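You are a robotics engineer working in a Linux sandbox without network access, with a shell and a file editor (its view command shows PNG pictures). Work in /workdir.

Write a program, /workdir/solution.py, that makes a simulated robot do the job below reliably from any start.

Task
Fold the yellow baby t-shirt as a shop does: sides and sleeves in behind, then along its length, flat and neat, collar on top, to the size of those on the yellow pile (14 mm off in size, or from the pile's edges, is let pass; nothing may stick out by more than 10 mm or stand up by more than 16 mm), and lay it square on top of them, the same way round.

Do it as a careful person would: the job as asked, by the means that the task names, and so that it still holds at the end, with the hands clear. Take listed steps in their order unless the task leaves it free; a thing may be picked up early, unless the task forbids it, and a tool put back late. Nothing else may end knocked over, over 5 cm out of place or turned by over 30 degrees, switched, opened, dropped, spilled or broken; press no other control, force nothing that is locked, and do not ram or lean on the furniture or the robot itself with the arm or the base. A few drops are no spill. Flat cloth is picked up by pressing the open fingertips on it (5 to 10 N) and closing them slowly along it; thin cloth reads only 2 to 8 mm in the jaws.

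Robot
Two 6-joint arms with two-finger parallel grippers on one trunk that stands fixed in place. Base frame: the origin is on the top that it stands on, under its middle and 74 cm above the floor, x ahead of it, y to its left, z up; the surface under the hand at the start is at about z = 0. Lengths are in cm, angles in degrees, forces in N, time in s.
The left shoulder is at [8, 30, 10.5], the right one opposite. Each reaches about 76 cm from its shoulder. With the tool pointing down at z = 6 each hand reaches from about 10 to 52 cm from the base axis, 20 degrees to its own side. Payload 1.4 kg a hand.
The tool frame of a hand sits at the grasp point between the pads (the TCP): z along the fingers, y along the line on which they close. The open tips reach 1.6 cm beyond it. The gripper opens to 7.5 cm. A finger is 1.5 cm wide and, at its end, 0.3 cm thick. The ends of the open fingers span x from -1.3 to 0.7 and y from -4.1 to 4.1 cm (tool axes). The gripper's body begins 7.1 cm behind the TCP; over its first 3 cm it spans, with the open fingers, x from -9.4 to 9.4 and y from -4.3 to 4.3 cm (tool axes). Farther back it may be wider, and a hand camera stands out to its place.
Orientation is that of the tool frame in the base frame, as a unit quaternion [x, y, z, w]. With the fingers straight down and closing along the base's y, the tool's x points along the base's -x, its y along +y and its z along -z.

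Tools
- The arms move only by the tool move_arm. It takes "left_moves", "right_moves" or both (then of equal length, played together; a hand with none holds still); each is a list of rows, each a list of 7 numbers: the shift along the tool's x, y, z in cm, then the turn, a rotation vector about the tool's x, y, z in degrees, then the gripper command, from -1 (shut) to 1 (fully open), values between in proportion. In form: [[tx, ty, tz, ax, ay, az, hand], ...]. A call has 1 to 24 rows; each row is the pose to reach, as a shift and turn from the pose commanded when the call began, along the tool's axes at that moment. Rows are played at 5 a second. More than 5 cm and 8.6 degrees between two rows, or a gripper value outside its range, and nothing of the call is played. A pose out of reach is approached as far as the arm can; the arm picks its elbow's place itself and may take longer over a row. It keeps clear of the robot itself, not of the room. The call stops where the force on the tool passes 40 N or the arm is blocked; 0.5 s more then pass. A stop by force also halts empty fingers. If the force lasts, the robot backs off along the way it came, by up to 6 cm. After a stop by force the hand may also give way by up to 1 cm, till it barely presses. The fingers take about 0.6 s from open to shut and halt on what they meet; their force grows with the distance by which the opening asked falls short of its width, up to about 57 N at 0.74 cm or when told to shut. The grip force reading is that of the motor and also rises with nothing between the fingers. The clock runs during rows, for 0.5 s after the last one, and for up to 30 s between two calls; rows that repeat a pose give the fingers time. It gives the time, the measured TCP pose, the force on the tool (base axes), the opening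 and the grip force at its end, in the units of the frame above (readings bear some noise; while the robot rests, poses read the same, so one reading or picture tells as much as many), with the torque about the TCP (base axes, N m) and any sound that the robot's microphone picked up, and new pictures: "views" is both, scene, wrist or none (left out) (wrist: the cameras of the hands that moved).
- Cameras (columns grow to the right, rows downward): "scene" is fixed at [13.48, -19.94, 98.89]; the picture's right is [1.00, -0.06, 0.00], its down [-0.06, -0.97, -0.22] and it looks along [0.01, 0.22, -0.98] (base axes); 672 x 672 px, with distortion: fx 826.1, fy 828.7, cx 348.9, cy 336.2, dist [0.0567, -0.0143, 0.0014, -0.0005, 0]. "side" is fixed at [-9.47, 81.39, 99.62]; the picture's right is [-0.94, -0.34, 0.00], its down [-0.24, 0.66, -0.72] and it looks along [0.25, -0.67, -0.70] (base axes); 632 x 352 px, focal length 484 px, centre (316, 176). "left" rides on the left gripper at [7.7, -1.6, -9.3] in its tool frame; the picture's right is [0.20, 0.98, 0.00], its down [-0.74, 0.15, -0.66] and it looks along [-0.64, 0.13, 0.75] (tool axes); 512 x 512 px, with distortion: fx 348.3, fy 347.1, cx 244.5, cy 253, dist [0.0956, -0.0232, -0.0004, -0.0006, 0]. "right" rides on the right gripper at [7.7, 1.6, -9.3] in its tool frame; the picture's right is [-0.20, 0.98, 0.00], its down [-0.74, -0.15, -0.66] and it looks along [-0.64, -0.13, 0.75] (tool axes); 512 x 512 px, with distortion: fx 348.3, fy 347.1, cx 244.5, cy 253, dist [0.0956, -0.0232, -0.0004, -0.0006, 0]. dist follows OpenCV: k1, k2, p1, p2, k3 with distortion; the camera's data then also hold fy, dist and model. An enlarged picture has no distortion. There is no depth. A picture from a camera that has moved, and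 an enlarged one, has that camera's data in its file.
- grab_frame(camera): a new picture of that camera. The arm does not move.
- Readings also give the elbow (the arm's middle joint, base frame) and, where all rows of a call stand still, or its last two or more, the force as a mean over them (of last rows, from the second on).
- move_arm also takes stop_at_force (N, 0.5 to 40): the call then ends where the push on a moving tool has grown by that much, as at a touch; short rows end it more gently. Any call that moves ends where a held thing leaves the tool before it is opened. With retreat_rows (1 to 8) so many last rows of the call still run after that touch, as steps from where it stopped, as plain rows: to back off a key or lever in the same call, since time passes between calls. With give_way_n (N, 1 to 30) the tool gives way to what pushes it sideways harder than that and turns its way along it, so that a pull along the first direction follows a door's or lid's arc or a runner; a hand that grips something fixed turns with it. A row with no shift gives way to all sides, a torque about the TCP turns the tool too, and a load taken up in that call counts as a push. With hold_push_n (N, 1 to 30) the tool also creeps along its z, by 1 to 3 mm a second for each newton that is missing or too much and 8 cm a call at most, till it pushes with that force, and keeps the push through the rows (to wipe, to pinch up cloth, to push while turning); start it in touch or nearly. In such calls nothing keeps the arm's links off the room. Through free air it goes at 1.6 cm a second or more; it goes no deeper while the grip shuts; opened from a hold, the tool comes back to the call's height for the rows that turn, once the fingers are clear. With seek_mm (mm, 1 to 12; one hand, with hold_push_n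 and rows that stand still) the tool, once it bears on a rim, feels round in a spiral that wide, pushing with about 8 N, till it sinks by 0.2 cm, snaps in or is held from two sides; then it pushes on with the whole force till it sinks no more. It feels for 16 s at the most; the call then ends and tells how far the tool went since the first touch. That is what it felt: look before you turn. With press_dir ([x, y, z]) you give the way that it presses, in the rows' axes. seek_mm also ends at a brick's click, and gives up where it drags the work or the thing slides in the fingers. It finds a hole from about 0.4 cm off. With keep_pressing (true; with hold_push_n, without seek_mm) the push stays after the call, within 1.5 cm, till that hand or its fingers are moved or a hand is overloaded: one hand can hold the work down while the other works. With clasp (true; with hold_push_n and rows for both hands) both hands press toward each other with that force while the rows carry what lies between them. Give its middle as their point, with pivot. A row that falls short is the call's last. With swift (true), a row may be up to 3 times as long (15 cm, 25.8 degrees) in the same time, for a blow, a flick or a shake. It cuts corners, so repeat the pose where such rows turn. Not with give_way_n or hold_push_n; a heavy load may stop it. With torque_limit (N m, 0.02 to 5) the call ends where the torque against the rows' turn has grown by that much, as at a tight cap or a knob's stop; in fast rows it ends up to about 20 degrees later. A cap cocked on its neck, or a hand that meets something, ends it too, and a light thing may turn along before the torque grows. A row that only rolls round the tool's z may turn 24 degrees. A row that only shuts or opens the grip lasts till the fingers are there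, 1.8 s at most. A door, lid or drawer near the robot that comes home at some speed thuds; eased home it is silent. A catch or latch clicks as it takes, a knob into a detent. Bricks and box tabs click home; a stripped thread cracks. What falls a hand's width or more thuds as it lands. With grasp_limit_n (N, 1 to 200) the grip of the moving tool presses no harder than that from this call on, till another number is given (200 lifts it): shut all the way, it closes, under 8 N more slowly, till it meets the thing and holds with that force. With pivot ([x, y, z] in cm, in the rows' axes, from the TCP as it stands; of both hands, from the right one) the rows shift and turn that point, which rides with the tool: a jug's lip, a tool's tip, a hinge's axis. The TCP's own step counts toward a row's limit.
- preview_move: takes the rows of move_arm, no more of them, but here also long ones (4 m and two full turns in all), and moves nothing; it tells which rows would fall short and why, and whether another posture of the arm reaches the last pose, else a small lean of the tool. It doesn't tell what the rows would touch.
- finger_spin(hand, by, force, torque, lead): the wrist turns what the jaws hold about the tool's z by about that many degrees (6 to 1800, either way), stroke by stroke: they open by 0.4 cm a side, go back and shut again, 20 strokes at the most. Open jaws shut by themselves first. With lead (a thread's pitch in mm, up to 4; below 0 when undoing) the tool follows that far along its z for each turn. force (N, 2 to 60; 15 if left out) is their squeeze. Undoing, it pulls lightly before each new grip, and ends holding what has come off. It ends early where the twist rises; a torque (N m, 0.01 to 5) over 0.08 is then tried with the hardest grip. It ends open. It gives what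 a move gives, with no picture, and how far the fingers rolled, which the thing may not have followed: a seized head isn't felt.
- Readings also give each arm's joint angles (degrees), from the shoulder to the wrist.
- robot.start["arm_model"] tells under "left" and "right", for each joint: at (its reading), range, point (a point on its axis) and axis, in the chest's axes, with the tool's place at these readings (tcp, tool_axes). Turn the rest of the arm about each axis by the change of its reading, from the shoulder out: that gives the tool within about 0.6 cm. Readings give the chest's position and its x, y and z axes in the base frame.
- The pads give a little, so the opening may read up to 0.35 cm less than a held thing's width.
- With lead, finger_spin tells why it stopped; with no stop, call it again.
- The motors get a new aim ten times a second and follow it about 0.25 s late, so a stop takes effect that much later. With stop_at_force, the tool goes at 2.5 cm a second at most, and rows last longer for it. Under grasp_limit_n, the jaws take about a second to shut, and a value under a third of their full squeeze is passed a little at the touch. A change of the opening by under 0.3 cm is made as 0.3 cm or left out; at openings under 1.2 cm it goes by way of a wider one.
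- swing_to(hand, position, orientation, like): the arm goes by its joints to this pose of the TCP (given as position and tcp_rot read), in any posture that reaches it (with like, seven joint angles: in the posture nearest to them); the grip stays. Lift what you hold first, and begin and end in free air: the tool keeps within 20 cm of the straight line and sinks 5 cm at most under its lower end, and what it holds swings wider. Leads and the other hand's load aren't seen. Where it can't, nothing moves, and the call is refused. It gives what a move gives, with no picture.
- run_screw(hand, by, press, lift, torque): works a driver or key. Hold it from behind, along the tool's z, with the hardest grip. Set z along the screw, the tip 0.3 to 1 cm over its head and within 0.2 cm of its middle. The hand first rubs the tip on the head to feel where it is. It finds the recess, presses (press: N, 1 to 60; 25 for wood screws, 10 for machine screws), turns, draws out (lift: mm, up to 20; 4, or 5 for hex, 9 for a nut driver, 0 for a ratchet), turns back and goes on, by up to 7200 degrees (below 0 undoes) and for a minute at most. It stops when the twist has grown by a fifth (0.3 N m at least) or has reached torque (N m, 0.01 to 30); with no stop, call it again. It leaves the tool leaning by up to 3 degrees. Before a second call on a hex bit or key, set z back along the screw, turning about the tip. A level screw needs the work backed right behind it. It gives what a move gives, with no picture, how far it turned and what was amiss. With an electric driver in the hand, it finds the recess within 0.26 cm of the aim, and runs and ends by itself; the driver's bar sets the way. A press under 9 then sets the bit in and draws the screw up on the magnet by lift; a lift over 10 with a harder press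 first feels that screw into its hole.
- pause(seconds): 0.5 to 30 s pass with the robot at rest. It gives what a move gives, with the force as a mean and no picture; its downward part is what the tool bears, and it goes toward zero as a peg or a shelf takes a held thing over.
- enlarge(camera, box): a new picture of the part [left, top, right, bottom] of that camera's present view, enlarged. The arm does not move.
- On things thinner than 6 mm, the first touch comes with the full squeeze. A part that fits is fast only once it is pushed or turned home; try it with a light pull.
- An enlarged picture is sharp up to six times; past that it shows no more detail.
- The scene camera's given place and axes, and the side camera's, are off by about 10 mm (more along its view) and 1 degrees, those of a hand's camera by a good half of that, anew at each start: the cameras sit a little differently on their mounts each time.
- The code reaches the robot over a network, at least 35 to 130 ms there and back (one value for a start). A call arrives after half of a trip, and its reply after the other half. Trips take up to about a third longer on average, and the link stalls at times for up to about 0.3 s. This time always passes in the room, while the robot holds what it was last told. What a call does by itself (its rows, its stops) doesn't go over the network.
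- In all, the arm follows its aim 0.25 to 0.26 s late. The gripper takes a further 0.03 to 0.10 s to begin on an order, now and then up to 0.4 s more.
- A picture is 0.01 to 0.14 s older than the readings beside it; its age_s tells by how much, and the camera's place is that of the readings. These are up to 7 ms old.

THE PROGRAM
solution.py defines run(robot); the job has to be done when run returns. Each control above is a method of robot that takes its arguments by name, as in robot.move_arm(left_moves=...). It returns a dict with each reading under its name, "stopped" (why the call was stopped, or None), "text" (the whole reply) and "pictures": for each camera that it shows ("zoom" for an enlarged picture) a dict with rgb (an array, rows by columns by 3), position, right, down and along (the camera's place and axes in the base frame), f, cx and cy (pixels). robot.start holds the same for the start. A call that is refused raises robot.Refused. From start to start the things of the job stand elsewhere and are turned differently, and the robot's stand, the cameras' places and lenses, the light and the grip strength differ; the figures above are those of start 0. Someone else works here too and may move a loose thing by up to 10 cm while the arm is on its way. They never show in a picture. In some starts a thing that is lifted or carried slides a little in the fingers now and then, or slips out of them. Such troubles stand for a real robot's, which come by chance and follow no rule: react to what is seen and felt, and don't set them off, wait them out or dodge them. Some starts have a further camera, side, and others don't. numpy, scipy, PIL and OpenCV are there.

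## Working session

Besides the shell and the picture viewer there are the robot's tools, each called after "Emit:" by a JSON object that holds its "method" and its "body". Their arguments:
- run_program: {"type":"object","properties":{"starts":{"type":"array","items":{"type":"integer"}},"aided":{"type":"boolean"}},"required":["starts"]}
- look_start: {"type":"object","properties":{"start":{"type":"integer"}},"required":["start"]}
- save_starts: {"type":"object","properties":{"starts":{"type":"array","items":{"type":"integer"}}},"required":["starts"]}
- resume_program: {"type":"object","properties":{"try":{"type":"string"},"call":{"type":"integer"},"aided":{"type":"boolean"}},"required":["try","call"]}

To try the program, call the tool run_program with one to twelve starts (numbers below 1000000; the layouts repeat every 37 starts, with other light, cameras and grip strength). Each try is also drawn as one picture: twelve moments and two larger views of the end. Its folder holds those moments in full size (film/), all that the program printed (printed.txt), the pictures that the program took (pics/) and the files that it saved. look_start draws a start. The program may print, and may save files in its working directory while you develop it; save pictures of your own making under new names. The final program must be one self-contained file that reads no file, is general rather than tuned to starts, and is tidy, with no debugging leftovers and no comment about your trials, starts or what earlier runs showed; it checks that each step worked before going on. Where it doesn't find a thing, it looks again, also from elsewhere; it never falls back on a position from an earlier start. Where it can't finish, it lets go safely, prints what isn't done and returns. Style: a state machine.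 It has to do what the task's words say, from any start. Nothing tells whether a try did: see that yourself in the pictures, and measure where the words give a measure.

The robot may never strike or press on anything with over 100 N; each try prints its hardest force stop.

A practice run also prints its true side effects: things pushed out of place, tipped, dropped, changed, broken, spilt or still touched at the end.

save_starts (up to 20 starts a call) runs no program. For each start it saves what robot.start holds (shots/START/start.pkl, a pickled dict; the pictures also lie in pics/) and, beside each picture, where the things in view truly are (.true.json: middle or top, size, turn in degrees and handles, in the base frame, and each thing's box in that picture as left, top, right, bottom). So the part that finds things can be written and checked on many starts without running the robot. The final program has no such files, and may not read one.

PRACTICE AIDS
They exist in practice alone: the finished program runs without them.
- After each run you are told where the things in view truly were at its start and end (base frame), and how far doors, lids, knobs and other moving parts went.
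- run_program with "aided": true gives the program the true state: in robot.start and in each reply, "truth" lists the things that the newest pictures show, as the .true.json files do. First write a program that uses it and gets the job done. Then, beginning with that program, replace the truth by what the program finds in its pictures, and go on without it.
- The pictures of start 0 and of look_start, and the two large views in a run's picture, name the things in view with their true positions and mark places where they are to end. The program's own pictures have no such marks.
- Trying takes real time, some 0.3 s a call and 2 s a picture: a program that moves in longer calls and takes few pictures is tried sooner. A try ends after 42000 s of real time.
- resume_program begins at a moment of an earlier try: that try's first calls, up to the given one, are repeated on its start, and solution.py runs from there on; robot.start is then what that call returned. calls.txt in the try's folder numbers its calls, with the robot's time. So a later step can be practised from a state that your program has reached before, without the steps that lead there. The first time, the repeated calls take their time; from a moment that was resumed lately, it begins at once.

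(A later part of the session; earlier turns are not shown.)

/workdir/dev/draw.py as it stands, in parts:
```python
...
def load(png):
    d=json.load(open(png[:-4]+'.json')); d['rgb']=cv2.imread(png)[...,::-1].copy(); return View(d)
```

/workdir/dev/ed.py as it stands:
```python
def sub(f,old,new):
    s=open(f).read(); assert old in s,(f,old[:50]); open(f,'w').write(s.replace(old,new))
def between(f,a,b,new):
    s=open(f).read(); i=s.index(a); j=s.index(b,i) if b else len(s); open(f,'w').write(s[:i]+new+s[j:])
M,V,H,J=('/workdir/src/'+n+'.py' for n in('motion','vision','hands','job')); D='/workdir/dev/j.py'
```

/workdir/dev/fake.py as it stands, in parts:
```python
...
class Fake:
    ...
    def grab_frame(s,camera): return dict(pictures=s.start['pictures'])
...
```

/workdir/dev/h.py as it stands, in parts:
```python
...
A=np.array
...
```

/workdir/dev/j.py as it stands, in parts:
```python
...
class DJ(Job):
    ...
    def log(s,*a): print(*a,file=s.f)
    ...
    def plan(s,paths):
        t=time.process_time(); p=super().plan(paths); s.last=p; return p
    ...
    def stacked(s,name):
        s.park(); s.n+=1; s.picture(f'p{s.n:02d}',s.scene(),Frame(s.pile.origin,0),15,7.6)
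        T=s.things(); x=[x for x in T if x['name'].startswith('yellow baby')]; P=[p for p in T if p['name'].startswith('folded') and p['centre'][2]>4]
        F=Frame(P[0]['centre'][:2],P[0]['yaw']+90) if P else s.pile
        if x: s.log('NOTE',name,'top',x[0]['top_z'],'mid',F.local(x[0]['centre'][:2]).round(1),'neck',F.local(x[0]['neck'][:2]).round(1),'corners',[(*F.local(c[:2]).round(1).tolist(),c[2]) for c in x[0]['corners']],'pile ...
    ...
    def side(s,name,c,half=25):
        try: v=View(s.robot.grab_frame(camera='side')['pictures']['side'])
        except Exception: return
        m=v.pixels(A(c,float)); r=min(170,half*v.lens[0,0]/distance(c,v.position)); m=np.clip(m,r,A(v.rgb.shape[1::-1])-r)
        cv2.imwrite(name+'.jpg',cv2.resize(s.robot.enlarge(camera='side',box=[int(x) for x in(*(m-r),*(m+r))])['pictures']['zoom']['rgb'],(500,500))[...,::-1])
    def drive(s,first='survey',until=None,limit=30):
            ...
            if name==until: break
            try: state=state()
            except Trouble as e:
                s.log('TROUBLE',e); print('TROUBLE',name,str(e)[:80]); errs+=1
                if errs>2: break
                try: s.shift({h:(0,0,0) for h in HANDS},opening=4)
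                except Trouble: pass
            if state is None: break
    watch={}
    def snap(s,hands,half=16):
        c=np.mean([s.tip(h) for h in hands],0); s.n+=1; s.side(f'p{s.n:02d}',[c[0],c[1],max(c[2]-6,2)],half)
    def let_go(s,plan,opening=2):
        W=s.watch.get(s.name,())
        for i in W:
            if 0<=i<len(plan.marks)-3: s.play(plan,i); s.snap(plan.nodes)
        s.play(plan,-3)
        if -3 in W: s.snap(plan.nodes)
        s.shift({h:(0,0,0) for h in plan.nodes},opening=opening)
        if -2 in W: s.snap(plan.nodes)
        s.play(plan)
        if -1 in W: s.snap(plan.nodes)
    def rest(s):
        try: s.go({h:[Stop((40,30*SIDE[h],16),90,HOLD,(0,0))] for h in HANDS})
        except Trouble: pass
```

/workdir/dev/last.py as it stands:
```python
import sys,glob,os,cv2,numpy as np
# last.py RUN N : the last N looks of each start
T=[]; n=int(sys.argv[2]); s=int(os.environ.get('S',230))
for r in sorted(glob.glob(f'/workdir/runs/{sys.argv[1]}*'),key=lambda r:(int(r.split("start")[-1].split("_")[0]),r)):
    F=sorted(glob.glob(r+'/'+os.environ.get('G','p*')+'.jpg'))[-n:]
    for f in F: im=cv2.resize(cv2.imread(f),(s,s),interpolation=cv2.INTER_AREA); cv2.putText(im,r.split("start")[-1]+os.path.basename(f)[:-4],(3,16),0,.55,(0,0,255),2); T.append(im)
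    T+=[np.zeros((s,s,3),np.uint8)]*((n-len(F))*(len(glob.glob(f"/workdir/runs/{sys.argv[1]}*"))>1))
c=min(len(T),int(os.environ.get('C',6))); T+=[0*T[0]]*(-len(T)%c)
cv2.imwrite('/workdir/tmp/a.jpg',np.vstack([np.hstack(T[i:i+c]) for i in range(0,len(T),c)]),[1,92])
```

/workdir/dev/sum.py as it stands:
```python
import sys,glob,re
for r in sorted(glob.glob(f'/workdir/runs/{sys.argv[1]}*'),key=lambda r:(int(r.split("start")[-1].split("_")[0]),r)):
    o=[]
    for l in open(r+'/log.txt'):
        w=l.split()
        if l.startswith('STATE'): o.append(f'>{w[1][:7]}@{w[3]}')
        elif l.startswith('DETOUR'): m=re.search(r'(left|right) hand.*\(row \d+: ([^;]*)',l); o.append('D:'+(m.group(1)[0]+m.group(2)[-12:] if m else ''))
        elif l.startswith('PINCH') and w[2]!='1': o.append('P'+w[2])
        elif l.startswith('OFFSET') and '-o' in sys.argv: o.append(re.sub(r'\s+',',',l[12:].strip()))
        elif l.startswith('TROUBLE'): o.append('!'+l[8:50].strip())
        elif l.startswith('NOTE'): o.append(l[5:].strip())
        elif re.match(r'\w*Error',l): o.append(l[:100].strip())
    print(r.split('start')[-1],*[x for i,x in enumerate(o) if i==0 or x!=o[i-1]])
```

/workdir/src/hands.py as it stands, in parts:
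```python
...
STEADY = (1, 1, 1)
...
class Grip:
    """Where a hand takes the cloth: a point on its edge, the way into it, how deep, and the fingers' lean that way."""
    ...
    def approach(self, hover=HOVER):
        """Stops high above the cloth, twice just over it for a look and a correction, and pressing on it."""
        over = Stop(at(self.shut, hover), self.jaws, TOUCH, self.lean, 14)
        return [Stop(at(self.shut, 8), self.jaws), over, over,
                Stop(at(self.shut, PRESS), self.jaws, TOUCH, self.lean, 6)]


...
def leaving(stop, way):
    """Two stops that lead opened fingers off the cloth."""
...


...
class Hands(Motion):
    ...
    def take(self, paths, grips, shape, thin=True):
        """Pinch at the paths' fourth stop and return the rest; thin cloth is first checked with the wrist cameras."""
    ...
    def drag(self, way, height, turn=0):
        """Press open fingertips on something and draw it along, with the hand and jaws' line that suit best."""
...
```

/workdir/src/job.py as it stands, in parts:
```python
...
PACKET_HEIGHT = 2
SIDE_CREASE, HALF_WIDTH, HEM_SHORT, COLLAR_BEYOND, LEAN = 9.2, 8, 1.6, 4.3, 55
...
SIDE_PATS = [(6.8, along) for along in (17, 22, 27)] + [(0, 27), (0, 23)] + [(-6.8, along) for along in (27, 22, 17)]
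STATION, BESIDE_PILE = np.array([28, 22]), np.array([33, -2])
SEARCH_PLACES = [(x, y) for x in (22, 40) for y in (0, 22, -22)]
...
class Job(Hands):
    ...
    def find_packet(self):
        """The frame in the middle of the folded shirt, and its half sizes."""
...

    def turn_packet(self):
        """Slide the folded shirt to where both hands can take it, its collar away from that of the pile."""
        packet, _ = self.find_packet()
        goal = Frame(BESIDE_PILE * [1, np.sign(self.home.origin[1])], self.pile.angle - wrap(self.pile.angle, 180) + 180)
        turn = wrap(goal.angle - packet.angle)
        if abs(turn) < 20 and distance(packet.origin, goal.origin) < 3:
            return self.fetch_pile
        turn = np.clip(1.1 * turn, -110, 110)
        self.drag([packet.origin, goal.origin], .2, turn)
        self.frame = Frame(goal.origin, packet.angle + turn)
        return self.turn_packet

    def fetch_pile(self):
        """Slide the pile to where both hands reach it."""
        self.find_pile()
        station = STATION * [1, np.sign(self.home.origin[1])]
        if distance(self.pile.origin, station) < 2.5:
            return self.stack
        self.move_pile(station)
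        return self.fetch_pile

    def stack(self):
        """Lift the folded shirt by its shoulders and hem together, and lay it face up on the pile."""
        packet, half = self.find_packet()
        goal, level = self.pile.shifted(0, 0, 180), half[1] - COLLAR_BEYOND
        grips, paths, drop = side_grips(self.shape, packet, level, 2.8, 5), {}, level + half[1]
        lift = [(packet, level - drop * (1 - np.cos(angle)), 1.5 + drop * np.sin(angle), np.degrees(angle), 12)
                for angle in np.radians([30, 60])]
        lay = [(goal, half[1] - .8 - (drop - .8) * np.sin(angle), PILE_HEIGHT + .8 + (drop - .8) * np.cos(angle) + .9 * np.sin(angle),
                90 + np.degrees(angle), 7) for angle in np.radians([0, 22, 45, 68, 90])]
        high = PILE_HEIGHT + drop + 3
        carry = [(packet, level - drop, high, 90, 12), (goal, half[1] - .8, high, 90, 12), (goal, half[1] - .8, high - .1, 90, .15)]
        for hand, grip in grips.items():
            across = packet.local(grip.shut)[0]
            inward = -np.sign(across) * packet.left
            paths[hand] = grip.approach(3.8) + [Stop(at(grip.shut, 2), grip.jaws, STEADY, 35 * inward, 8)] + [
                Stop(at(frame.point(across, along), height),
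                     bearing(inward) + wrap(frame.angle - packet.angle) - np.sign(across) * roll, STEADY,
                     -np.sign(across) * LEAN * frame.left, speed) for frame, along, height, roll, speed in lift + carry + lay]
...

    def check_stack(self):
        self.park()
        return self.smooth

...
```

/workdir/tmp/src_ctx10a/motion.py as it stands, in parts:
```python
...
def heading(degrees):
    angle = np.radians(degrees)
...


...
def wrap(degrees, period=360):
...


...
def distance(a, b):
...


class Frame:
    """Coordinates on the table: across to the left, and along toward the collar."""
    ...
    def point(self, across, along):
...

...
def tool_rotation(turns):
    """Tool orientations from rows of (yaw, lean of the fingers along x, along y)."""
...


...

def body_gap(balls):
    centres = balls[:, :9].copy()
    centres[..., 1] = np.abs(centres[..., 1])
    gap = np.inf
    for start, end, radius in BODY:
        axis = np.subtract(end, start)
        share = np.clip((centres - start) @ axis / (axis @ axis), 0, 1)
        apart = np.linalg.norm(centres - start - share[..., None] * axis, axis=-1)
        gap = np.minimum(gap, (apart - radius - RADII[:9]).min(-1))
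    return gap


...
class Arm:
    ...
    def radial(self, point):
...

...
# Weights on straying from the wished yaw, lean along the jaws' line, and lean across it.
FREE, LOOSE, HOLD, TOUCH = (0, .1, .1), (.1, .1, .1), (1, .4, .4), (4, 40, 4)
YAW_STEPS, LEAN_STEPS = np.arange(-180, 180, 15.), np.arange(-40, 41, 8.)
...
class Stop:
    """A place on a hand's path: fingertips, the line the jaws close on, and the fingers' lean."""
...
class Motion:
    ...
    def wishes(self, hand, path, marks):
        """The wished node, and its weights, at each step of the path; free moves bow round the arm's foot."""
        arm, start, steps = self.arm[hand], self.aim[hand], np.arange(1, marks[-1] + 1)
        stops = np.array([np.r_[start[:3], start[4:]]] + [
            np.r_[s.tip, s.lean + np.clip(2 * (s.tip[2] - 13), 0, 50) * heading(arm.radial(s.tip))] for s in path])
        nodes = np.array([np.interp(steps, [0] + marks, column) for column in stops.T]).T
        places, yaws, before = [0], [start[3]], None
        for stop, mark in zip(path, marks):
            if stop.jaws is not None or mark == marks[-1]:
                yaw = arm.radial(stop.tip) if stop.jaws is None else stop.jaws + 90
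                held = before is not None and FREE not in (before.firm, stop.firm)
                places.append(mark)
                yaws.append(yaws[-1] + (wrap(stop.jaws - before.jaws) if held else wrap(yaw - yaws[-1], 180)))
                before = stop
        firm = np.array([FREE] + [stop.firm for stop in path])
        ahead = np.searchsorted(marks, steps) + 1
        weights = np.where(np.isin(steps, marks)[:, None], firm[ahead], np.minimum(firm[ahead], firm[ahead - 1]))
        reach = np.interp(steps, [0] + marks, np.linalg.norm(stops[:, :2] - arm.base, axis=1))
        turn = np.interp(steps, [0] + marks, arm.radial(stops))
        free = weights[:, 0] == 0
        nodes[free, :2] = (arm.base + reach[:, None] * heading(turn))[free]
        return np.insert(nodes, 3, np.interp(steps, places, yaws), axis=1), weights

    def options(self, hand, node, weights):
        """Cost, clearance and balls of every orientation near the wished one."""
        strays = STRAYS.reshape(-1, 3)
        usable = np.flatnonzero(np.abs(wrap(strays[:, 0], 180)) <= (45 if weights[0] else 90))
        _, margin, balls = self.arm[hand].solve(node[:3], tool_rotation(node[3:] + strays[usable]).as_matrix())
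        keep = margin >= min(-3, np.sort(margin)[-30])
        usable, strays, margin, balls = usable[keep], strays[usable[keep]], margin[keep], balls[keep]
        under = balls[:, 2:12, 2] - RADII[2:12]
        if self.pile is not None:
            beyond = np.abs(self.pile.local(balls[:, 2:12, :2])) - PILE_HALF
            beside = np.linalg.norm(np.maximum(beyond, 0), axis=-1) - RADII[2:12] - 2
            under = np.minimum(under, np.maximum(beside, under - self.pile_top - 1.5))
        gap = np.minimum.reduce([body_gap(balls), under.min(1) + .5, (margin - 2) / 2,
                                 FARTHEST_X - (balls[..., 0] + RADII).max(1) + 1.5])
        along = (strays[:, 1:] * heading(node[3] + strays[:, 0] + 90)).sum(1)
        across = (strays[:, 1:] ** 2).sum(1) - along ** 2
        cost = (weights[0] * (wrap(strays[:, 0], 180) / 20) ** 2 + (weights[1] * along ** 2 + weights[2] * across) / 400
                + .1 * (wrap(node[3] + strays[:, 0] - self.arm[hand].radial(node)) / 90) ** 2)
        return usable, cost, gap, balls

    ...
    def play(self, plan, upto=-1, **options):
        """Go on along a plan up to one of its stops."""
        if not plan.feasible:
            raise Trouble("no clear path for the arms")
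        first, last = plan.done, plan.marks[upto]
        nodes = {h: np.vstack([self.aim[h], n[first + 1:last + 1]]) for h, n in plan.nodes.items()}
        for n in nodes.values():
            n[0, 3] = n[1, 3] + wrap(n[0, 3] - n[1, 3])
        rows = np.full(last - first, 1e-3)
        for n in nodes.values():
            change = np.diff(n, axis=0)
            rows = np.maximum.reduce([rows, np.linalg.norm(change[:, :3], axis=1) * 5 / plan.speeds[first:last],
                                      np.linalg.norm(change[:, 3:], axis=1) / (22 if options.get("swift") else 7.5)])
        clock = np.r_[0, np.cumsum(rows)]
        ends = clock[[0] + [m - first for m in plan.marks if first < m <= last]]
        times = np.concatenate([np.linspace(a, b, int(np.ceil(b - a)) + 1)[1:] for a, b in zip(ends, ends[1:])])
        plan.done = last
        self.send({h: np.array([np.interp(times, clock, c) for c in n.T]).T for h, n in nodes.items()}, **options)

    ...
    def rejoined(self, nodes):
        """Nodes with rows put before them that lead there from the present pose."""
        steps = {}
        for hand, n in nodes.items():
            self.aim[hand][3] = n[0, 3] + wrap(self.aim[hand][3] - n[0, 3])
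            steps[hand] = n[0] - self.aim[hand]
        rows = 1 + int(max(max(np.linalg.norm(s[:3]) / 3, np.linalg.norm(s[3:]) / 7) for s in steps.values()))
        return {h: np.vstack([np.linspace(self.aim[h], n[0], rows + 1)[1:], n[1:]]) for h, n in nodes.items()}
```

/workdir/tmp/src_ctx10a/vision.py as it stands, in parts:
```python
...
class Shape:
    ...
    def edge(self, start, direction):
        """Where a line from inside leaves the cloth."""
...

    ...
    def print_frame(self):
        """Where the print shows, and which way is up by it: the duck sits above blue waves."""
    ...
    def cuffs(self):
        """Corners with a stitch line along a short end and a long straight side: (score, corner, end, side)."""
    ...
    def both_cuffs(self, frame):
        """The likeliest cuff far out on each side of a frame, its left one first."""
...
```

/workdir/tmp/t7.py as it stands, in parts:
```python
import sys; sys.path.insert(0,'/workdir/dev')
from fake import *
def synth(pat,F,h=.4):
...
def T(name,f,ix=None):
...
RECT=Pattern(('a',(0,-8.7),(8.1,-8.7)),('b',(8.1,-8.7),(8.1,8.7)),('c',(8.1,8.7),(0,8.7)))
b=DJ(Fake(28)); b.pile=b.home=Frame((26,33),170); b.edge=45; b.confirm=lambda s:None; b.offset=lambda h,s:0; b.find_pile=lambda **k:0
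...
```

```bash
cd /workdir
cp src/job.py tmp/job_twohand.py; cat > tmp/e3.py <<'E'
import sys; sys.path.insert(0,'/workdir/dev')
from ed import *
between(J,'    def turn_packet(','    def check_stack(','''    def turn_packet(self):
        """Slide the folded shirt to beside the pile, the same way round."""
        packet, _ = self.find_packet()
        goal = Frame(BESIDE_PILE * [1, np.sign(self.home.origin[1])], self.pile.angle)
        turn = wrap(goal.angle - packet.angle)
        if abs(turn) < 50 and distance(packet.origin, goal.origin) < 5:
            return self.stack
        turn = np.clip(1.1 * turn, -150, 150)
        self.drag([packet.origin, goal.origin], .2, turn)
        self.frame = Frame(goal.origin, packet.angle + turn)
        return self.turn_packet

    def stacking_path(self, packet, half, sign):
        """The grip in the middle of one side, and the stops that turn the folded shirt over onto the pile."""
        grip = Grip(self.shape.edge(packet.point(0, GRIP_ALONG), sign * packet.left), -sign * packet.left, 3, 5.5, 5)
        pile, drop, turn = self.pile, 2 * half[0] - 1.5, wrap(self.pile.angle - packet.angle)
        lift = [(packet, half[0] - 1.5 - drop * (1 - np.cos(angle)), 1 + drop * np.sin(angle), 0, 12)
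                for angle in np.radians([8, 30, 60])]
        high = PILE_HEIGHT + drop + 3
        carry = [(packet, -half[0], high, 20, 14), (pile, half[0] - 1.5, high, 20, 12), (pile, half[0] - 1.5, high - .1, 20, .15)]
        lay = [(pile, half[0] - 1.5 - (drop - 1.5) * np.sin(angle), PILE_HEIGHT + 1.7 + (drop - 1.5) * np.cos(angle),
                20 + 35 * np.sin(angle), 7) for angle in np.radians([0, 22, 45, 68, 90])]
        path = grip.approach(3.8) + [
            Stop(at(frame.point(sign * across, GRIP_ALONG), height), grip.jaws + turn * (frame is pile), STEADY,
                 sign * lean * frame.left, speed) for frame, across, height, lean, speed in lift + carry + lay]
        return grip, path + leaving(path[-1], -2 * sign * pile.left)

    def stack(self):
        """Lift the folded shirt by one side and lay it face up on the pile."""
        packet, half = self.find_packet()
        hand = "left" if self.pile.origin[1] > 0 else "right"
        ways = [self.stacking_path(packet, half, sign) for sign in SIGNS]
        grip, path = min(ways, key=lambda way: self.plan({hand: way[1]}).cost)
        self.let_go(self.take({hand: path}, {hand: grip}, self.shape, thin=False), 2.5)
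        self.pile_top = PILE_HEIGHT + PACKET_HEIGHT
        return self.check_stack

''')
sub(J,"np.array([33, -2])","np.array([30, 3])\nGRIP_ALONG, SIGNS = 1, (1, -1)")
sub(M,"(margin - 2) / 2,","(margin - 5) / 2,")
sub(M,'''            change = np.diff(n, axis=0)
            rows = np.maximum.reduce([rows, np.linalg.norm(change[:, :3], axis=1) * 5 / plan.speeds[first:last],
                                      np.linalg.norm(change[:, 3:], axis=1) / (22 if options.get("swift") else 7.5)])''',
'''            shifts = np.linalg.norm(np.diff(n[:, :3], axis=0), axis=1)
            rows = np.maximum.reduce([rows, shifts * 5 / plan.speeds[first:last], turn_between(n[:-1], n[1:]) / 7.5])''')
sub(M,'''        rows = 1 + int(max(max(np.linalg.norm(s[:3]) / 3, np.linalg.norm(s[3:]) / 7) for s in steps.values()))''',
'''        rows = 1 + int(max(max(np.linalg.norm(s[:3]) / 3, np.linalg.norm(s[3:]) / 5) for s in steps.values()))''')
sub(M,'''def body_gap(''','''def turn_between(nodes, others):
    """The angle that the tool would turn through from each node to the other, at its fastest rate."""
    shares = np.linspace(0, 1, 5)[:, None, None]
    rotations = [tool_rotation(turns[:, 3:]) for turns in nodes + shares * (others - nodes)]
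    return 4 * np.degrees(np.max([(a.inv() * b).magnitude() for a, b in zip(rotations, rotations[1:])], 0))


def body_gap(''')
E
python3 tmp/e3.py; cat > tmp/t8.py <<'E'
from t7 import *
import job
for x,y,a in ((22,-32,1),(31,-33,332),(30,-31,38),(24,52,196),(34,40,215),(29,42,154),(16,50,180),(19,54,185),(25,32,190),(30,32,155)):
  for sg in (1,-1):
      job.SIGNS=(sg,); b.pile=Frame((x,y),a); K=b.frame=Frame(BESIDE_PILE*[1,np.sign(y)],a); b.find_shirt=lambda *a:synth(RECT,K); b.pile_top=6; T(f'stack{x,y,a,sg}',b.stack,(9,10,12,-3))
E
cd tmp/dry && python3 ../t8.py
```

```text
Traceback (most recent call last):
  File "/workdir/tmp/dry/../t8.py", line 5, in <module>
    job.SIGNS=(sg,); b.pile=Frame((x,y),a); K=b.frame=Frame(BESIDE_PILE*[1,np.sign(y)],a); b.find_shirt=lambda *a:synth(RECT,K); b.pile_top=6; T(f'stack{x,y,a,sg}',b.stack,(9,10,12,-3))
                                                                                                                                               ~^^^^^^^^^^^^^^^^^^^^^^^^^^^^^^^^^^^^^^^^^
  File "/workdir/tmp/t7.py", line 9, in T
    try: f(); print(name,last(),show(b,ix) if ix else '')
         ~^^
  File "/workdir/src/job.py", line 297, in stack
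    self.let_go(self.take({hand: path}, {hand: grip}, self.shape, thin=False), 2.5)
    ~~~~~~~~~~~^^^^^^^^^^^^^^^^^^^^^^^^^^^^^^^^^^^^^^^^^^^^^^^^^^^^^^^^^^^^^^^^^^^^
  File "/workdir/dev/j.py", line 72, in let_go
    W=s.watch.get(s.name,())
                  ^^^^^^
AttributeError: 'DJ' object has no attribute 'name'. Did you mean: 'frame'?
```

```bash
cd /workdir && sed -i 's/^    watch={}/    watch={}; name=""/' dev/j.py && cd tmp/dry && python3 ../t8.py
```

```text
stack(22, -32, 1, 1) ['cost=34 clash=-1.0'] [[[1, 38, 17], [1, 24, 10], [1, 15, 31], [1, 15, 31]]]
stack(22, -32, 1, -1) ['cost=38 clash=-1.2'] [[[1, 31, -28], [1, 33, -20], [1, 9, -39], [1, 9, -39]]]
stack(31, -33, 332, 1) ['cost=6 clash=-0.9'] [[[-28, 30, 28], [-28, 29, 30], [-28, 34, 41], [-28, 34, 41]]]
stack(31, -33, 332, -1) ['cost=45 clash=-1.2'] [[[-28, 23, -32], [-28, 20, -40], [-28, 6, -41], [-28, 6, -41]]]
stack(30, -31, 38, 1) ['cost=48 clash=-1.0'] [[[38, 26, 27], [38, 21, 26], [38, -2, 19], [38, -2, 19]]]
stack(30, -31, 38, -1) ['cost=6 clash=-1.7'] [[[38, 35, -27], [38, 36, -35], [38, 34, -43], [38, 34, -43]]]
stack(24, 52, 196, 1) ['cost=43 clash=-1.3'] [[[16, 27, 3], [16, 33, -4], [16, 23, -13], [16, 23, -13]]]
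stack(24, 52, 196, -1) ['cost=27 clash=-1.2'] [[[16, -1, 44], [16, -6, 49], [16, -15, 53], [16, -15, 53]]]
stack(34, 40, 215, 1) ['cost=5 clash=-1.2'] [[[35, 33, -23], [35, 33, -25], [35, 40, -37], [35, 40, -37]]]
stack(34, 40, 215, -1) ['cost=44 clash=-1.2'] [[[35, 10, 33], [35, 7, 31], [35, 0, 45], [35, 0, 45]]]
stack(29, 42, 154, 1) ['cost=58 clash=-1.3'] [[[-26, 22, 1], [-26, 20, -4], [-26, 8, -17], [-26, 8, -17]]]
stack(29, 42, 154, -1) ['cost=12 clash=-1.7'] [[[-26, 27, 37], [-26, 27, 44], [-26, 8, 49], [-26, 8, 49]]]
stack(16, 50, 180, 1) no clear path for the arms ['cost=225 clash=2.5']
stack(16, 50, 180, -1) ['cost=45 clash=-0.7'] [[[0, 5, 46], [0, 4, 52], [-15, -16, 39], [-15, -16, 39]]]
stack(19, 54, 185, 1) no clear path for the arms ['cost=161 clash=2.1']
stack(19, 54, 185, -1) ['cost=31 clash=-1.4'] [[[5, 3, 46], [5, 0, 52], [5, -13, 47], [5, -13, 47]]]
stack(25, 32, 190, 1) ['cost=21 clash=-1.2'] [[[10, 36, -24], [10, 32, -18], [10, 18, -30], [10, 18, -30]]]
stack(25, 32, 190, -1) ['cost=44 clash=-1.1'] [[[10, 25, 19], [10, 25, 20], [10, 6, 38], [10, 6, 38]]]
stack(30, 32, 155, 1) ['cost=38 clash=-1.0'] [[[-25, 24, -21], [-25, 21, -23], [-25, 1, -26], [-25, 1, -26]]]
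stack(30, 32, 155, -1) ['cost=10 clash=-1.8'] [[[-25, 28, 32], [-25, 27, 33], [-25, 23, 42], [-25, 23, 42]]]
```

```bash
cd /workdir && cat > tmp/e4.py <<'E'
import sys; sys.path.insert(0,'/workdir/dev')
from ed import *
sub(M,'''            np.r_[s.tip, s.lean + np.clip(2 * (s.tip[2] - 13), 0, 50) * heading(arm.radial(s.tip))] for s in path])''',
'''            np.r_[s.tip, s.lean + (s.firm != LEVEL) * np.clip(2 * (s.tip[2] - 13), 0, 50) * heading(arm.radial(s.tip))]
            for s in path])''')
sub(M,"FREE, LOOSE, HOLD, TOUCH = (0, .1, .1), (.1, .1, .1), (1, .4, .4), (4, 40, 4)","FREE, LOOSE, HOLD, LEVEL, TOUCH = (0, .1, .1), (.1, .1, .1), (1, .4, .4), (8, 1, 8), (4, 80, 4)")
between(J,"        lift = [(packet, half[0] - 1.5 - drop","        return grip, path + leaving",'''        lift = [(packet, half[0] - 1.5 - drop * (1 - np.cos(angle)), 1 + drop * np.sin(angle), lean, 12)
                for angle, lean in zip(np.radians([8, 30, 60]), (0, 0, 20))]
        high, first = PILE_HEIGHT + drop + 2, half[0] - 1.5 - SAG
        carry = [(packet, -half[0] - SAG, high, LEAN, 14), (pile, first, high, LEAN, 12), (pile, first, high - .1, LEAN, .15)]
        lay = [(pile, first - (first + half[0] - 1.5) * np.sin(angle), PILE_HEIGHT + 1.7 + (drop - 2.5) * np.cos(angle),
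                LEAN, 7) for angle in np.radians([0, 22, 45, 68, 90])]
        path = grip.approach(3.8) + [
            Stop(at(frame.point(sign * across, GRIP_ALONG), height), grip.jaws + turn * (frame is pile),
                 LEVEL if frame is pile else STEADY, sign * lean * frame.left, speed)
            for frame, across, height, lean, speed in lift + carry + lay]
''')
sub(J,"GRIP_ALONG, SIGNS = 1, (1, -1)","GRIP_ALONG, SIGNS, SAG = 1, (1, -1), 2")
between(D,"    def snap(","    def let_go(",'''    def snap(s,hands,half=16):
        c=np.mean([s.tip(h) for h in hands],0); s.n+=1
        if len(hands)==1:
            h=next(iter(hands)); cv2.imwrite(f'p{s.n:02d}.jpg',s.robot.grab_frame(camera=h)['pictures'][h]['rgb'][...,::-1]); s.n+=1
        s.side(f'p{s.n:02d}',[c[0],c[1],max(c[2]-6,2)],half)
''')
E
python3 tmp/e4.py; cd tmp/dry && python3 ../t8.py; cd /workdir; cat > solution.py <<'E'
import sys; sys.path.insert(0,'/workdir/dev')
from j import *
def run(robot):
    b=DJ(robot,'087_start28/fetch_pile_107'); b.n=0; b.watch=dict(stack=(7,9,12,-3))
    try: b.drive('turn_packet',until='put_back',limit=12); b.stacked('end')
    except Exception: b.log(traceback.format_exc()); print('CRASH')
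    b.rest()
E
```

```text
stack(22, -32, 1, 1) ['cost=115 clash=-0.6'] [[[16, 31, 15], [16, 23, 15], [1, 7, 31], [1, 7, 31]]]
stack(22, -32, 1, -1) ['cost=163 clash=-0.6'] [[[-14, 25, -15], [-14, 25, -15], [1, 1, -31], [1, 1, -31]]]
stack(31, -33, 332, 1) ['cost=15 clash=-0.9'] [[[-28, 26, 33], [-28, 26, 25], [-28, 26, 41], [-28, 26, 41]]]
stack(31, -33, 332, -1) no clear path for the arms ['cost=442 clash=2.3']
stack(30, -31, 38, 1) no clear path for the arms ['cost=1031 clash=7.4']
stack(30, -31, 38, -1) ['cost=21 clash=-1.5'] [[[38, 34, -43], [38, 34, -43], [38, 34, -43], [38, 34, -43]]]
stack(24, 52, 196, 1) no clear path for the arms ['cost=578 clash=3.2']
stack(24, 52, 196, -1) ['cost=101 clash=-1.3'] [[[16, -15, 53], [16, -15, 53], [16, -15, 53], [16, -15, 53]]]
stack(34, 40, 215, 1) ['cost=19 clash=-0.7'] [[[35, 32, -29], [35, 32, -29], [35, 32, -37], [35, 32, -37]]]
stack(34, 40, 215, -1) no clear path for the arms ['cost=735 clash=4.4']
stack(29, 42, 154, 1) no clear path for the arms ['cost=860 clash=6.2']
stack(29, 42, 154, -1) ['cost=40 clash=-1.0'] [[[-26, 24, 49], [-26, 24, 49], [-26, 16, 33], [-26, 16, 33]]]
stack(16, 50, 180, 1) no clear path for the arms ['cost=5393 clash=13.6']
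stack(16, 50, 180, -1) ['cost=127 clash=-0.0'] [[[0, 0, 55], [0, 0, 47], [0, 0, 23], [0, 0, 23]]]
stack(19, 54, 185, 1) no clear path for the arms ['cost=4338 clash=12.1']
stack(19, 54, 185, -1) ['cost=100 clash=-1.1'] [[[5, -5, 55], [5, -5, 55], [5, -5, 39], [5, -5, 39]]]
stack(25, 32, 190, 1) ['cost=85 clash=-1.1'] [[[-5, 26, -14], [-5, 26, -14], [10, 10, -30], [10, 10, -30]]]
stack(25, 32, 190, -1) ['cost=191 clash=-0.5'] [[[25, 22, 14], [10, 14, 14], [10, -2, 30], [10, -2, 30]]]
stack(30, 32, 155, 1) no clear path for the arms ['cost=267 clash=2.9']
stack(30, 32, 155, -1) ['cost=41 clash=-1.1'] [[[-25, 23, 42], [-25, 23, 34], [-25, 23, 42], [-25, 23, 42]]]
```

Emit:
{"method": "resume_program", "body": {"try": "087_start28", "call": 107, "aided": true}}

```text
start 28: the program ran to its end; ended at 316 s after 38 calls; force stops 0; side effects: none; picture: runs/089_start28/film.png
truly, at the start (base frame, cm): yellow baby t-shirt middle [16.7, 2.3, 1.7], its own corners (two of the hem, then the upper outer ends) [[14.9, -1.6, 0.2], [18.4, 0.6, 0.2], [10.6, 10.4, 0.2], [24.3, 2.4, 1.2]], the middle of its top edge [17.8, -6.4, 0.3], 34% lying open; folded baby t-shirt middle [25.1, 26.4, 5.0], turned 75.0 degrees; folded baby t-shirt middle [25.2, 28.0, 3.0], turned 76.0 degrees; folded baby t-shirt middle [24.5, 27.5, 1.0], turned 74.0 degrees
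truly, at the end (base frame, cm): yellow baby t-shirt middle [23.3, 25.5, 4.9], its own corners (two of the hem, then the upper outer ends) [[20.1, 35.1, 6.2], [26.5, 25.6, 6.3], [25.0, 22.0, 0.3], [21.6, 22.4, 0.6]], the middle of its top edge [29.4, 22.5, 0.2], 32% lying open; folded baby t-shirt middle [25.1, 32.5, 5.0], turned 81.0 degrees; folded baby t-shirt middle [25.1, 32.8, 3.0], turned 81.0 degrees; folded baby t-shirt middle [24.5, 32.4, 1.0], turned 78.0 degrees
```

```bash
cd /workdir; python3 dev/sum.py 089; grep -E "PINCH|SHIRT" runs/089*/log.txt; S=300 C=5 python3 dev/last.py 089 15
```

```text
28 >turn_pa@107 K [18.3 18.3] -9 >turn_pa@110 K [18.3 18.6] 136 >stack@113 K [18.3 18.7] 136 >check_s@133 laid top 12.4 mid [ 5.8 -0.5] neck [ 8.7 -5.9] corners [(5.6, -10.9, 2.9), (-6.0, 1.6, 9.9), (7.6, 7.9, 6.5), (17.0, -2.1, 3.4)] pile [25.2 32.3] 170.0 >smooth@137 D:lrobot's body >put_bac@142 end top 10.0 mid [7.2 0.7] neck [ 9.2 -5.8] corners [(6.4, -10.8, 2.2), (-6.3, 8.2, 7.3), (8.8, 9.2, 4.1), (17.9, -1.5, 2.2)] pile [25.1 32.5] 171.0
SHIRT 1 296 top=3.3 z=1.0 open=0.34
SHIRT 2 299 top=2.9 z=1.0 open=0.33
SHIRT 3 299 top=2.9 z=1.0 open=0.33
PINCH calls 1 ('l', 0.22)
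```

View /workdir/tmp/a.jpg

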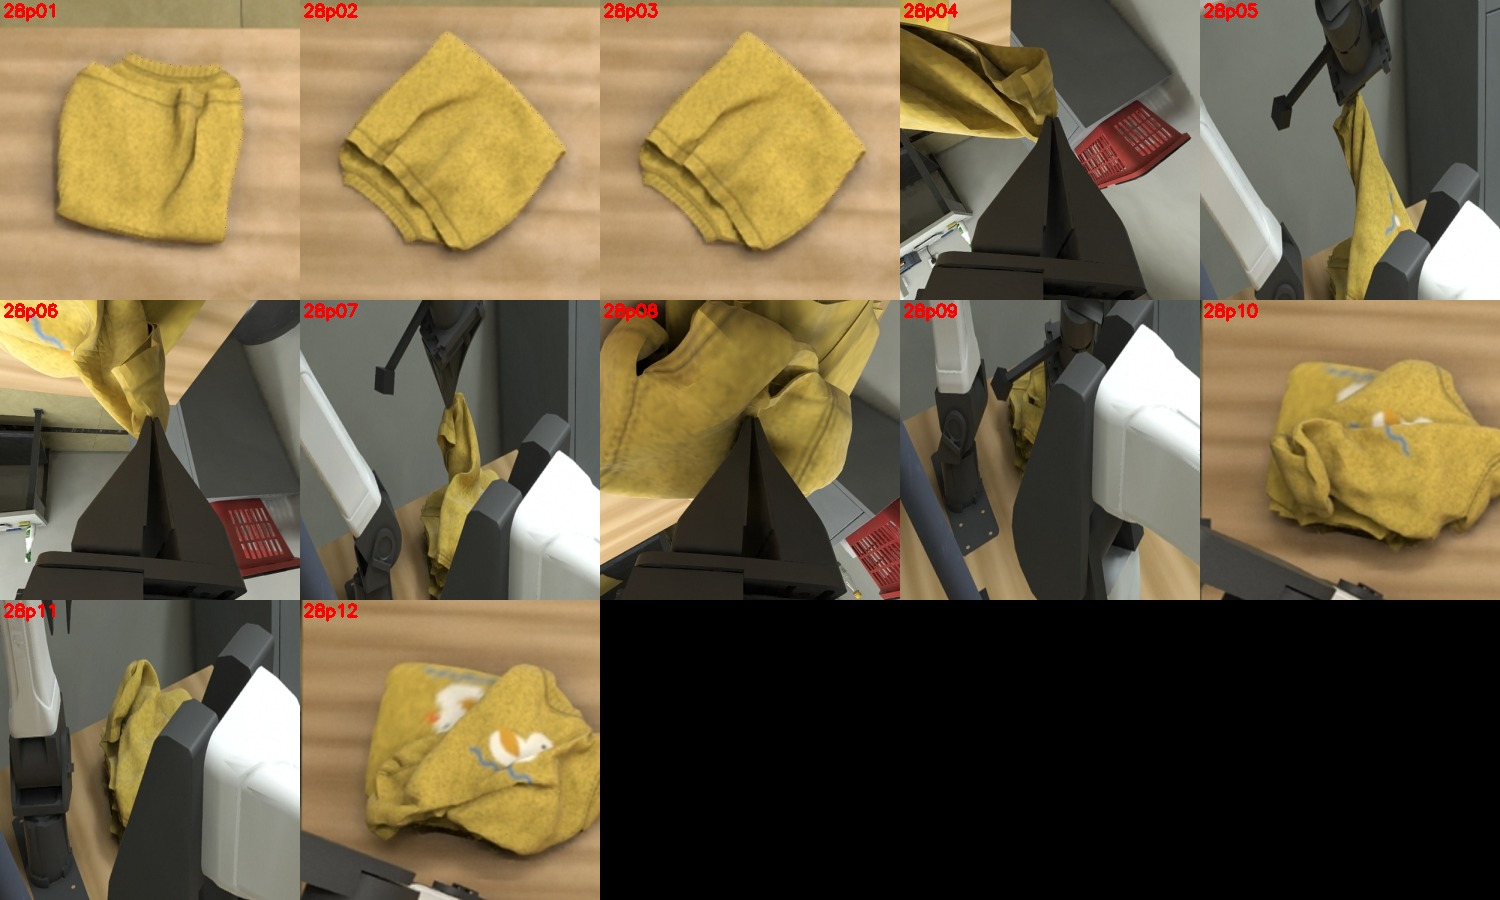

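```bash
cd /workdir && grep -B4 PINCH runs/089*/log.txt | cut -c1-120; cat > tmp/c1.py <<'E'
import sys,glob; sys.path.insert(0,'/workdir/dev')
from j import *
D=[]
for f in sorted(glob.glob('/workdir/runs/08[0-6]_*/spread_*.pkl')):
    d=pickle.load(open(f,'rb')); t=d['truth']
    if not t: continue
    T=t['things'] if isinstance(t,dict) else t
    x=[x for x in T if x['name'].startswith('yellow baby')]
    if not x or 'shape' not in d or d['shape'] is None: continue
    sh=d['shape']; D.append((f.split('runs/')[1],sh,A(x[0]['own_corners'])))
pickle.dump(D,open('/workdir/tmp/cuffs.pkl','wb')); print(len(D))
E
python3 tmp/c1.py; cat > tmp/c2.py <<'E'
import sys,glob; sys.path.insert(0,'/workdir/dev')
from j import *
D=pickle.load(open('/workdir/tmp/cuffs.pkl','rb')); bad=0
for n,sh,C in D:
    front=sh.print_frame() or Frame(sh.centre,180); P=sh.both_cuffs(front); F=sh.cuffs()
    dc=lambda p:min(distance(p,c[:2]) for c in C[2:])
    ok=[dc(p[1])<5 for p in P]
    if not all(ok):
        bad+=1; print(n[:-4],'true',[round(max([c[0] for c in F if distance(c[1],t[:2])<5],default=-1),2) for t in C[2:]],'false',sorted([round(c[0],2) for c in F if dc(c[1])>8])[::-1][:2],'chosen',[(round(p[0],2),o) for p,o in zip(P,ok)])
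print(bad,len(D))
E
python3 tmp/c2.py | sed 's/np.float64//g; s/np.True_/T/g'
```

```text
  #115 t=263 w=79 |l [35.1 11.5  2. ] d=[-0.1  1.4 -1.8] [-44.  -3.  -4.] o=5.46 f=0.5
  plan cost=151 clash=-1.1
  #117 t=265 w=95 |l [35.1 11.2  0.1] d=[-0.1  1.1  0.9] [-44.  -3.  -4.] o=5.46 f=16.3
  #118 t=266 w=106 |l [33.5  9.7  0.4] d=[-0.7  0.6  1.2] [-44.  -3.  -4.] o=0.22 f=15.5
PINCH calls 1 ('l', 0.22)
126
080_start0/spread_13 true [(0.86), 1.2] false [(0.4), 0.2] chosen [(1.2, True), ((1.08), False)]
080_start0/spread_34 true [-1, 1.2] false [1.2, 0.36] chosen [(1.2, True), (0.2, False)]
080_start0/spread_9 true [0.18, 1.2] false [0.2, 0.06] chosen [(1.2, True), (1.2, False)]
080_start17/spread_12 true [0.2, 1.2] false [0.34, (0.12)] chosen [(1.2, True), (1.2, False)]
080_start17/spread_8 true [0.18, 1.2] false [0.2, 0.12] chosen [(1.2, True), ((1.13), False)]
080_start20/spread_12 true [(0.45), 1.2] false [0.24, 0.2] chosen [(1.2, True), ((1.15), False)]
080_start20/spread_8 true [0.26, 0.2] false [(0.34), (0.01)] chosen [(0.2, True), (1.2, False)]
080_start23/spread_4 true [0.16, 1.2] false [0.09, 0.03] chosen [(1.2, True), (1.2, False)]
080_start23/spread_8 true [0.13, 1.2] false [(0.87), 0.06] chosen [(1.2, True), ((1.04), False)]
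080_start26/spread_11 true [0.19, 1.2] false [0.2, 0.06] chosen [(1.2, True), (1.2, False)]
080_start26/spread_7 true [0.2, 1.2] false [0.2, 0.2] chosen [(1.2, True), (1.2, False)]
080_start27/spread_11 true [0.18, 1.2] false [0.2, 0.2] chosen [(1.2, True), (1.2, False)]
080_start27/spread_32 true [0.38, 0.17] false [0.36, 0.2] chosen [(0.36, False), (0.38, True)]
080_start27/spread_7 true [0.16, 1.2] false [(0.36), 0.03] chosen [(1.2, True), (1.2, False)]
080_start28/spread_11 true [0.16, 1.2] false [(0.66), 0.04] chosen [(1.2, True), (1.2, False)]
080_start28/spread_7 true [0.26, 1.2] false [(0.27), 0.05] chosen [(1.2, True), ((0.97), False)]
080_start31/spread_11 true [0.23, (0.68)] false [0.2, 0.2] chosen [((0.68), True), (1.2, False)]
080_start31/spread_15 true [0.23, 1.2] false [0.2, 0.14] chosen [(1.2, True), (1.2, False)]
080_start33/spread_100 true [1.2, 0.2] false [1.2, 0.36] chosen [(0.2, True), (0.2, False)]
080_start33/spread_11 true [(0.27), 1.2] false [0.23, 0.2] chosen [(1.2, True), (1.2, False)]
080_start33/spread_111 true [1.2, -1] false [1.2, 1.2] chosen [(1.2, False), (0.14, False)]
080_start33/spread_33 true [(0.07), 1.2] false [(0.59), 0.36] chosen [(1.2, True), ((0.59), False)]
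080_start33/spread_37 true [0.03, 0.36] false [0.36, 0.36] chosen [(0.36, True), (0.36, False)]
080_start33/spread_48 true [1.2, 1.2] false [(0.54), (0.45)] chosen [(1.2, True), ((0.54), False)]
080_start33/spread_52 true [1.2, 1.2] false [(0.46), 0.36] chosen [(1.2, True), ((0.46), False)]
080_start33/spread_63 true [1.2, 1.2] false [0.36, 0.36] chosen [(1.2, True), (0.2, False)]
080_start33/spread_7 true [0.2, 1.2] false [0.2, 0.2] chosen [(1.2, True), (1.2, False)]
080_start33/spread_74 true [1.2, 0.52] false [1.2, 0.36] chosen [(0.52, True), (0.12, False)]
080_start33/spread_85 true [1.2, 1.2] false [0.36, 0.36] chosen [(1.2, True), (0.2, False)]
080_start33/spread_96 true [1.2, (0.35)] false [1.2, 0.36] chosen [((0.35), True), (0.2, False)]
080_start36/spread_11 true [(0.19), 1.2] false [1.2, 0.01] chosen [(1.2, True), (1.2, False)]
080_start36/spread_7 true [0.18, (0.88)] false [0.18, 0.03] chosen [((0.88), True), ((1.03), False)]
086_start20/spread_100 true [0.36, 0.15] false [0.36, 0.28] chosen [(0.36, True), (0.36, False)]
086_start20/spread_104 true [1.2, 0.2] false [(0.37), 0.23] chosen [(1.2, True), (0.06, False)]
086_start20/spread_108 true [1.2, (0.23)] false [0.3, (0.2)] chosen [(1.2, True), ((0.2), False)]
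086_start20/spread_118 true [0.11, 0.01] false [0.2, 0.13] chosen [(0.11, True), (0.2, False)]
086_start20/spread_128 true [0.14, -1] false [(0.61), 0.2] chosen [(0.14, True), ((0.61), False)]
086_start20/spread_13 true [0.18, 1.2] false [0.36, 0.2] chosen [(1.2, True), ((0.58), False)]
086_start20/spread_138 true [0.06, -1] false [0.2, 0.2] chosen [(0.06, True), (0.2, False)]
086_start20/spread_148 true [1.2, -1] false [0.36, 0.2] chosen [(1.2, True), ((0.17), False)]
086_start20/spread_158 true [0.06, -1] false [1.2, 0.2] chosen [(0.06, True), (0.2, False)]
086_start20/spread_168 true [0.2, -1] false [1.2, 0.36] chosen [(0.2, True), (0.2, False)]
086_start20/spread_86 true [(0.2), -1] false [(0.27), 0.2] chosen [(0.2, False), ((0.27), False)]
086_start20/spread_9 true [0.26, 0.2] false [0.2, (0.03)] chosen [(0.2, True), ((1.11), False)]
086_start20/spread_96 true [1.2, -1] false [(0.65), (0.26)] chosen [(1.2, True), (0.2, False)]
086_start21/spread_12 true [0.16, 1.2] false [(0.49), 0.05] chosen [(1.2, True), (1.2, False)]
086_start21/spread_131 true [0.19, 0.57] false [0.36, 0.36] chosen [(0.57, True), ((0.26), False)]
086_start21/spread_57 true [(1.05), 0.23] false [1.2, 0.36] chosen [(1.2, False), ((1.05), True)]
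086_start21/spread_61 true [1.2, 0.3] false [1.2, (0.36)] chosen [(1.2, False), (1.2, True)]
086_start21/spread_8 true [0.18, 1.2] false [0.16, 0.03] chosen [(1.2, True), ((0.85), False)]
086_start22/spread_12 true [0.16, 1.2] false [(0.49), 0.04] chosen [(1.2, True), (1.2, False)]
086_start22/spread_43 true [0.62, 0.2] false [(0.7), 0.36] chosen [((0.7), False), (0.62, True)]
086_start22/spread_8 true [0.26, (1.08)] false [(0.44), (0.09)] chosen [((1.08), True), (1.2, False)]
086_start23/spread_4 true [0.16, 1.2] false [0.09, 0.03] chosen [(1.2, True), (1.2, False)]
086_start23/spread_8 true [(0.31), 1.2] false [(0.73), 0.05] chosen [(1.2, True), (1.2, False)]
086_start25/spread_10 true [0.18, 1.2] false [(0.23), 0.03] chosen [(1.2, True), (1.2, False)]
086_start25/spread_127 true [1.2, 0.23] false [0.99, 0.36] chosen [(0.99, False), (1.2, True)]
086_start25/spread_131 true [(0.62), 0.26] false [0.85, 0.36] chosen [(0.85, False), ((0.62), True)]
086_start25/spread_141 true [(0.27), 1.2] false [1.2, 0.36] chosen [(1.2, False), ((0.27), True)]
086_start25/spread_151 true [1.2, 1.2] false [(0.56), 0.11] chosen [((0.56), False), (1.2, True)]
086_start25/spread_161 true [(0.19), 1.2] false [1.2, 0.11] chosen [(1.2, False), ((0.19), True)]
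086_start25/spread_171 true [0.38, 1.2] false [(1.14), 0.36] chosen [((1.14), False), (0.38, True)]
086_start25/spread_181 true [0.15, 1.2] false [(0.49), 0.36] chosen [((0.49), False), (0.15, True)]
086_start25/spread_191 true [0.79, 1.2] false [0.36, 0.36] chosen [((0.09), False), (0.79, True)]
086_start25/spread_201 true [0.57, 1.2] false [1.2, 0.36] chosen [(1.2, False), (0.57, True)]
086_start25/spread_42 true [1.2, 0.11] false [0.36, 0.3] chosen [(0.3, False), (1.2, True)]
086_start25/spread_52 true [(0.37), 1.2] false [(0.94), 0.36] chosen [((0.94), False), ((0.37), True)]
086_start25/spread_6 true [0.18, 1.2] false [0.16, (0.1)] chosen [(1.2, True), (1.2, False)]
086_start25/spread_62 true [1.2, 1.2] false [1.2, 1.2] chosen [(1.2, False), (1.2, True)]
086_start25/spread_72 true [1.2, 1.2] false [1.2, 0.36] chosen [(1.2, False), (1.2, True)]
086_start25/spread_82 true [0.13, 1.2] false [1.2, 0.36] chosen [(1.2, False), (0.13, True)]
086_start25/spread_92 true [1.2, 1.2] false [1.2, 0.36] chosen [(1.2, False), (1.2, True)]
086_start27/spread_12 true [0.3, 1.2] false [0.2, 0.17] chosen [(1.2, True), ((0.76), False)]
086_start27/spread_8 true [0.16, 1.2] false [0.15, (0.08)] chosen [(1.2, True), (1.2, False)]
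086_start28/spread_12 true [(0.16), 1.2] false [0.11, 0.04] chosen [(1.2, True), (1.2, False)]
086_start28/spread_8 true [0.26, 1.2] false [(0.3), 0.05] chosen [(1.2, True), (1.2, False)]
086_start30/spread_4 true [-1, 1.2] false [(0.22), 0.09] chosen [(1.2, True), (1.2, False)]
086_start30/spread_8 true [0.16, 1.2] false [0.47, 0.03] chosen [(1.2, True), (1.2, False)]
78 126
```

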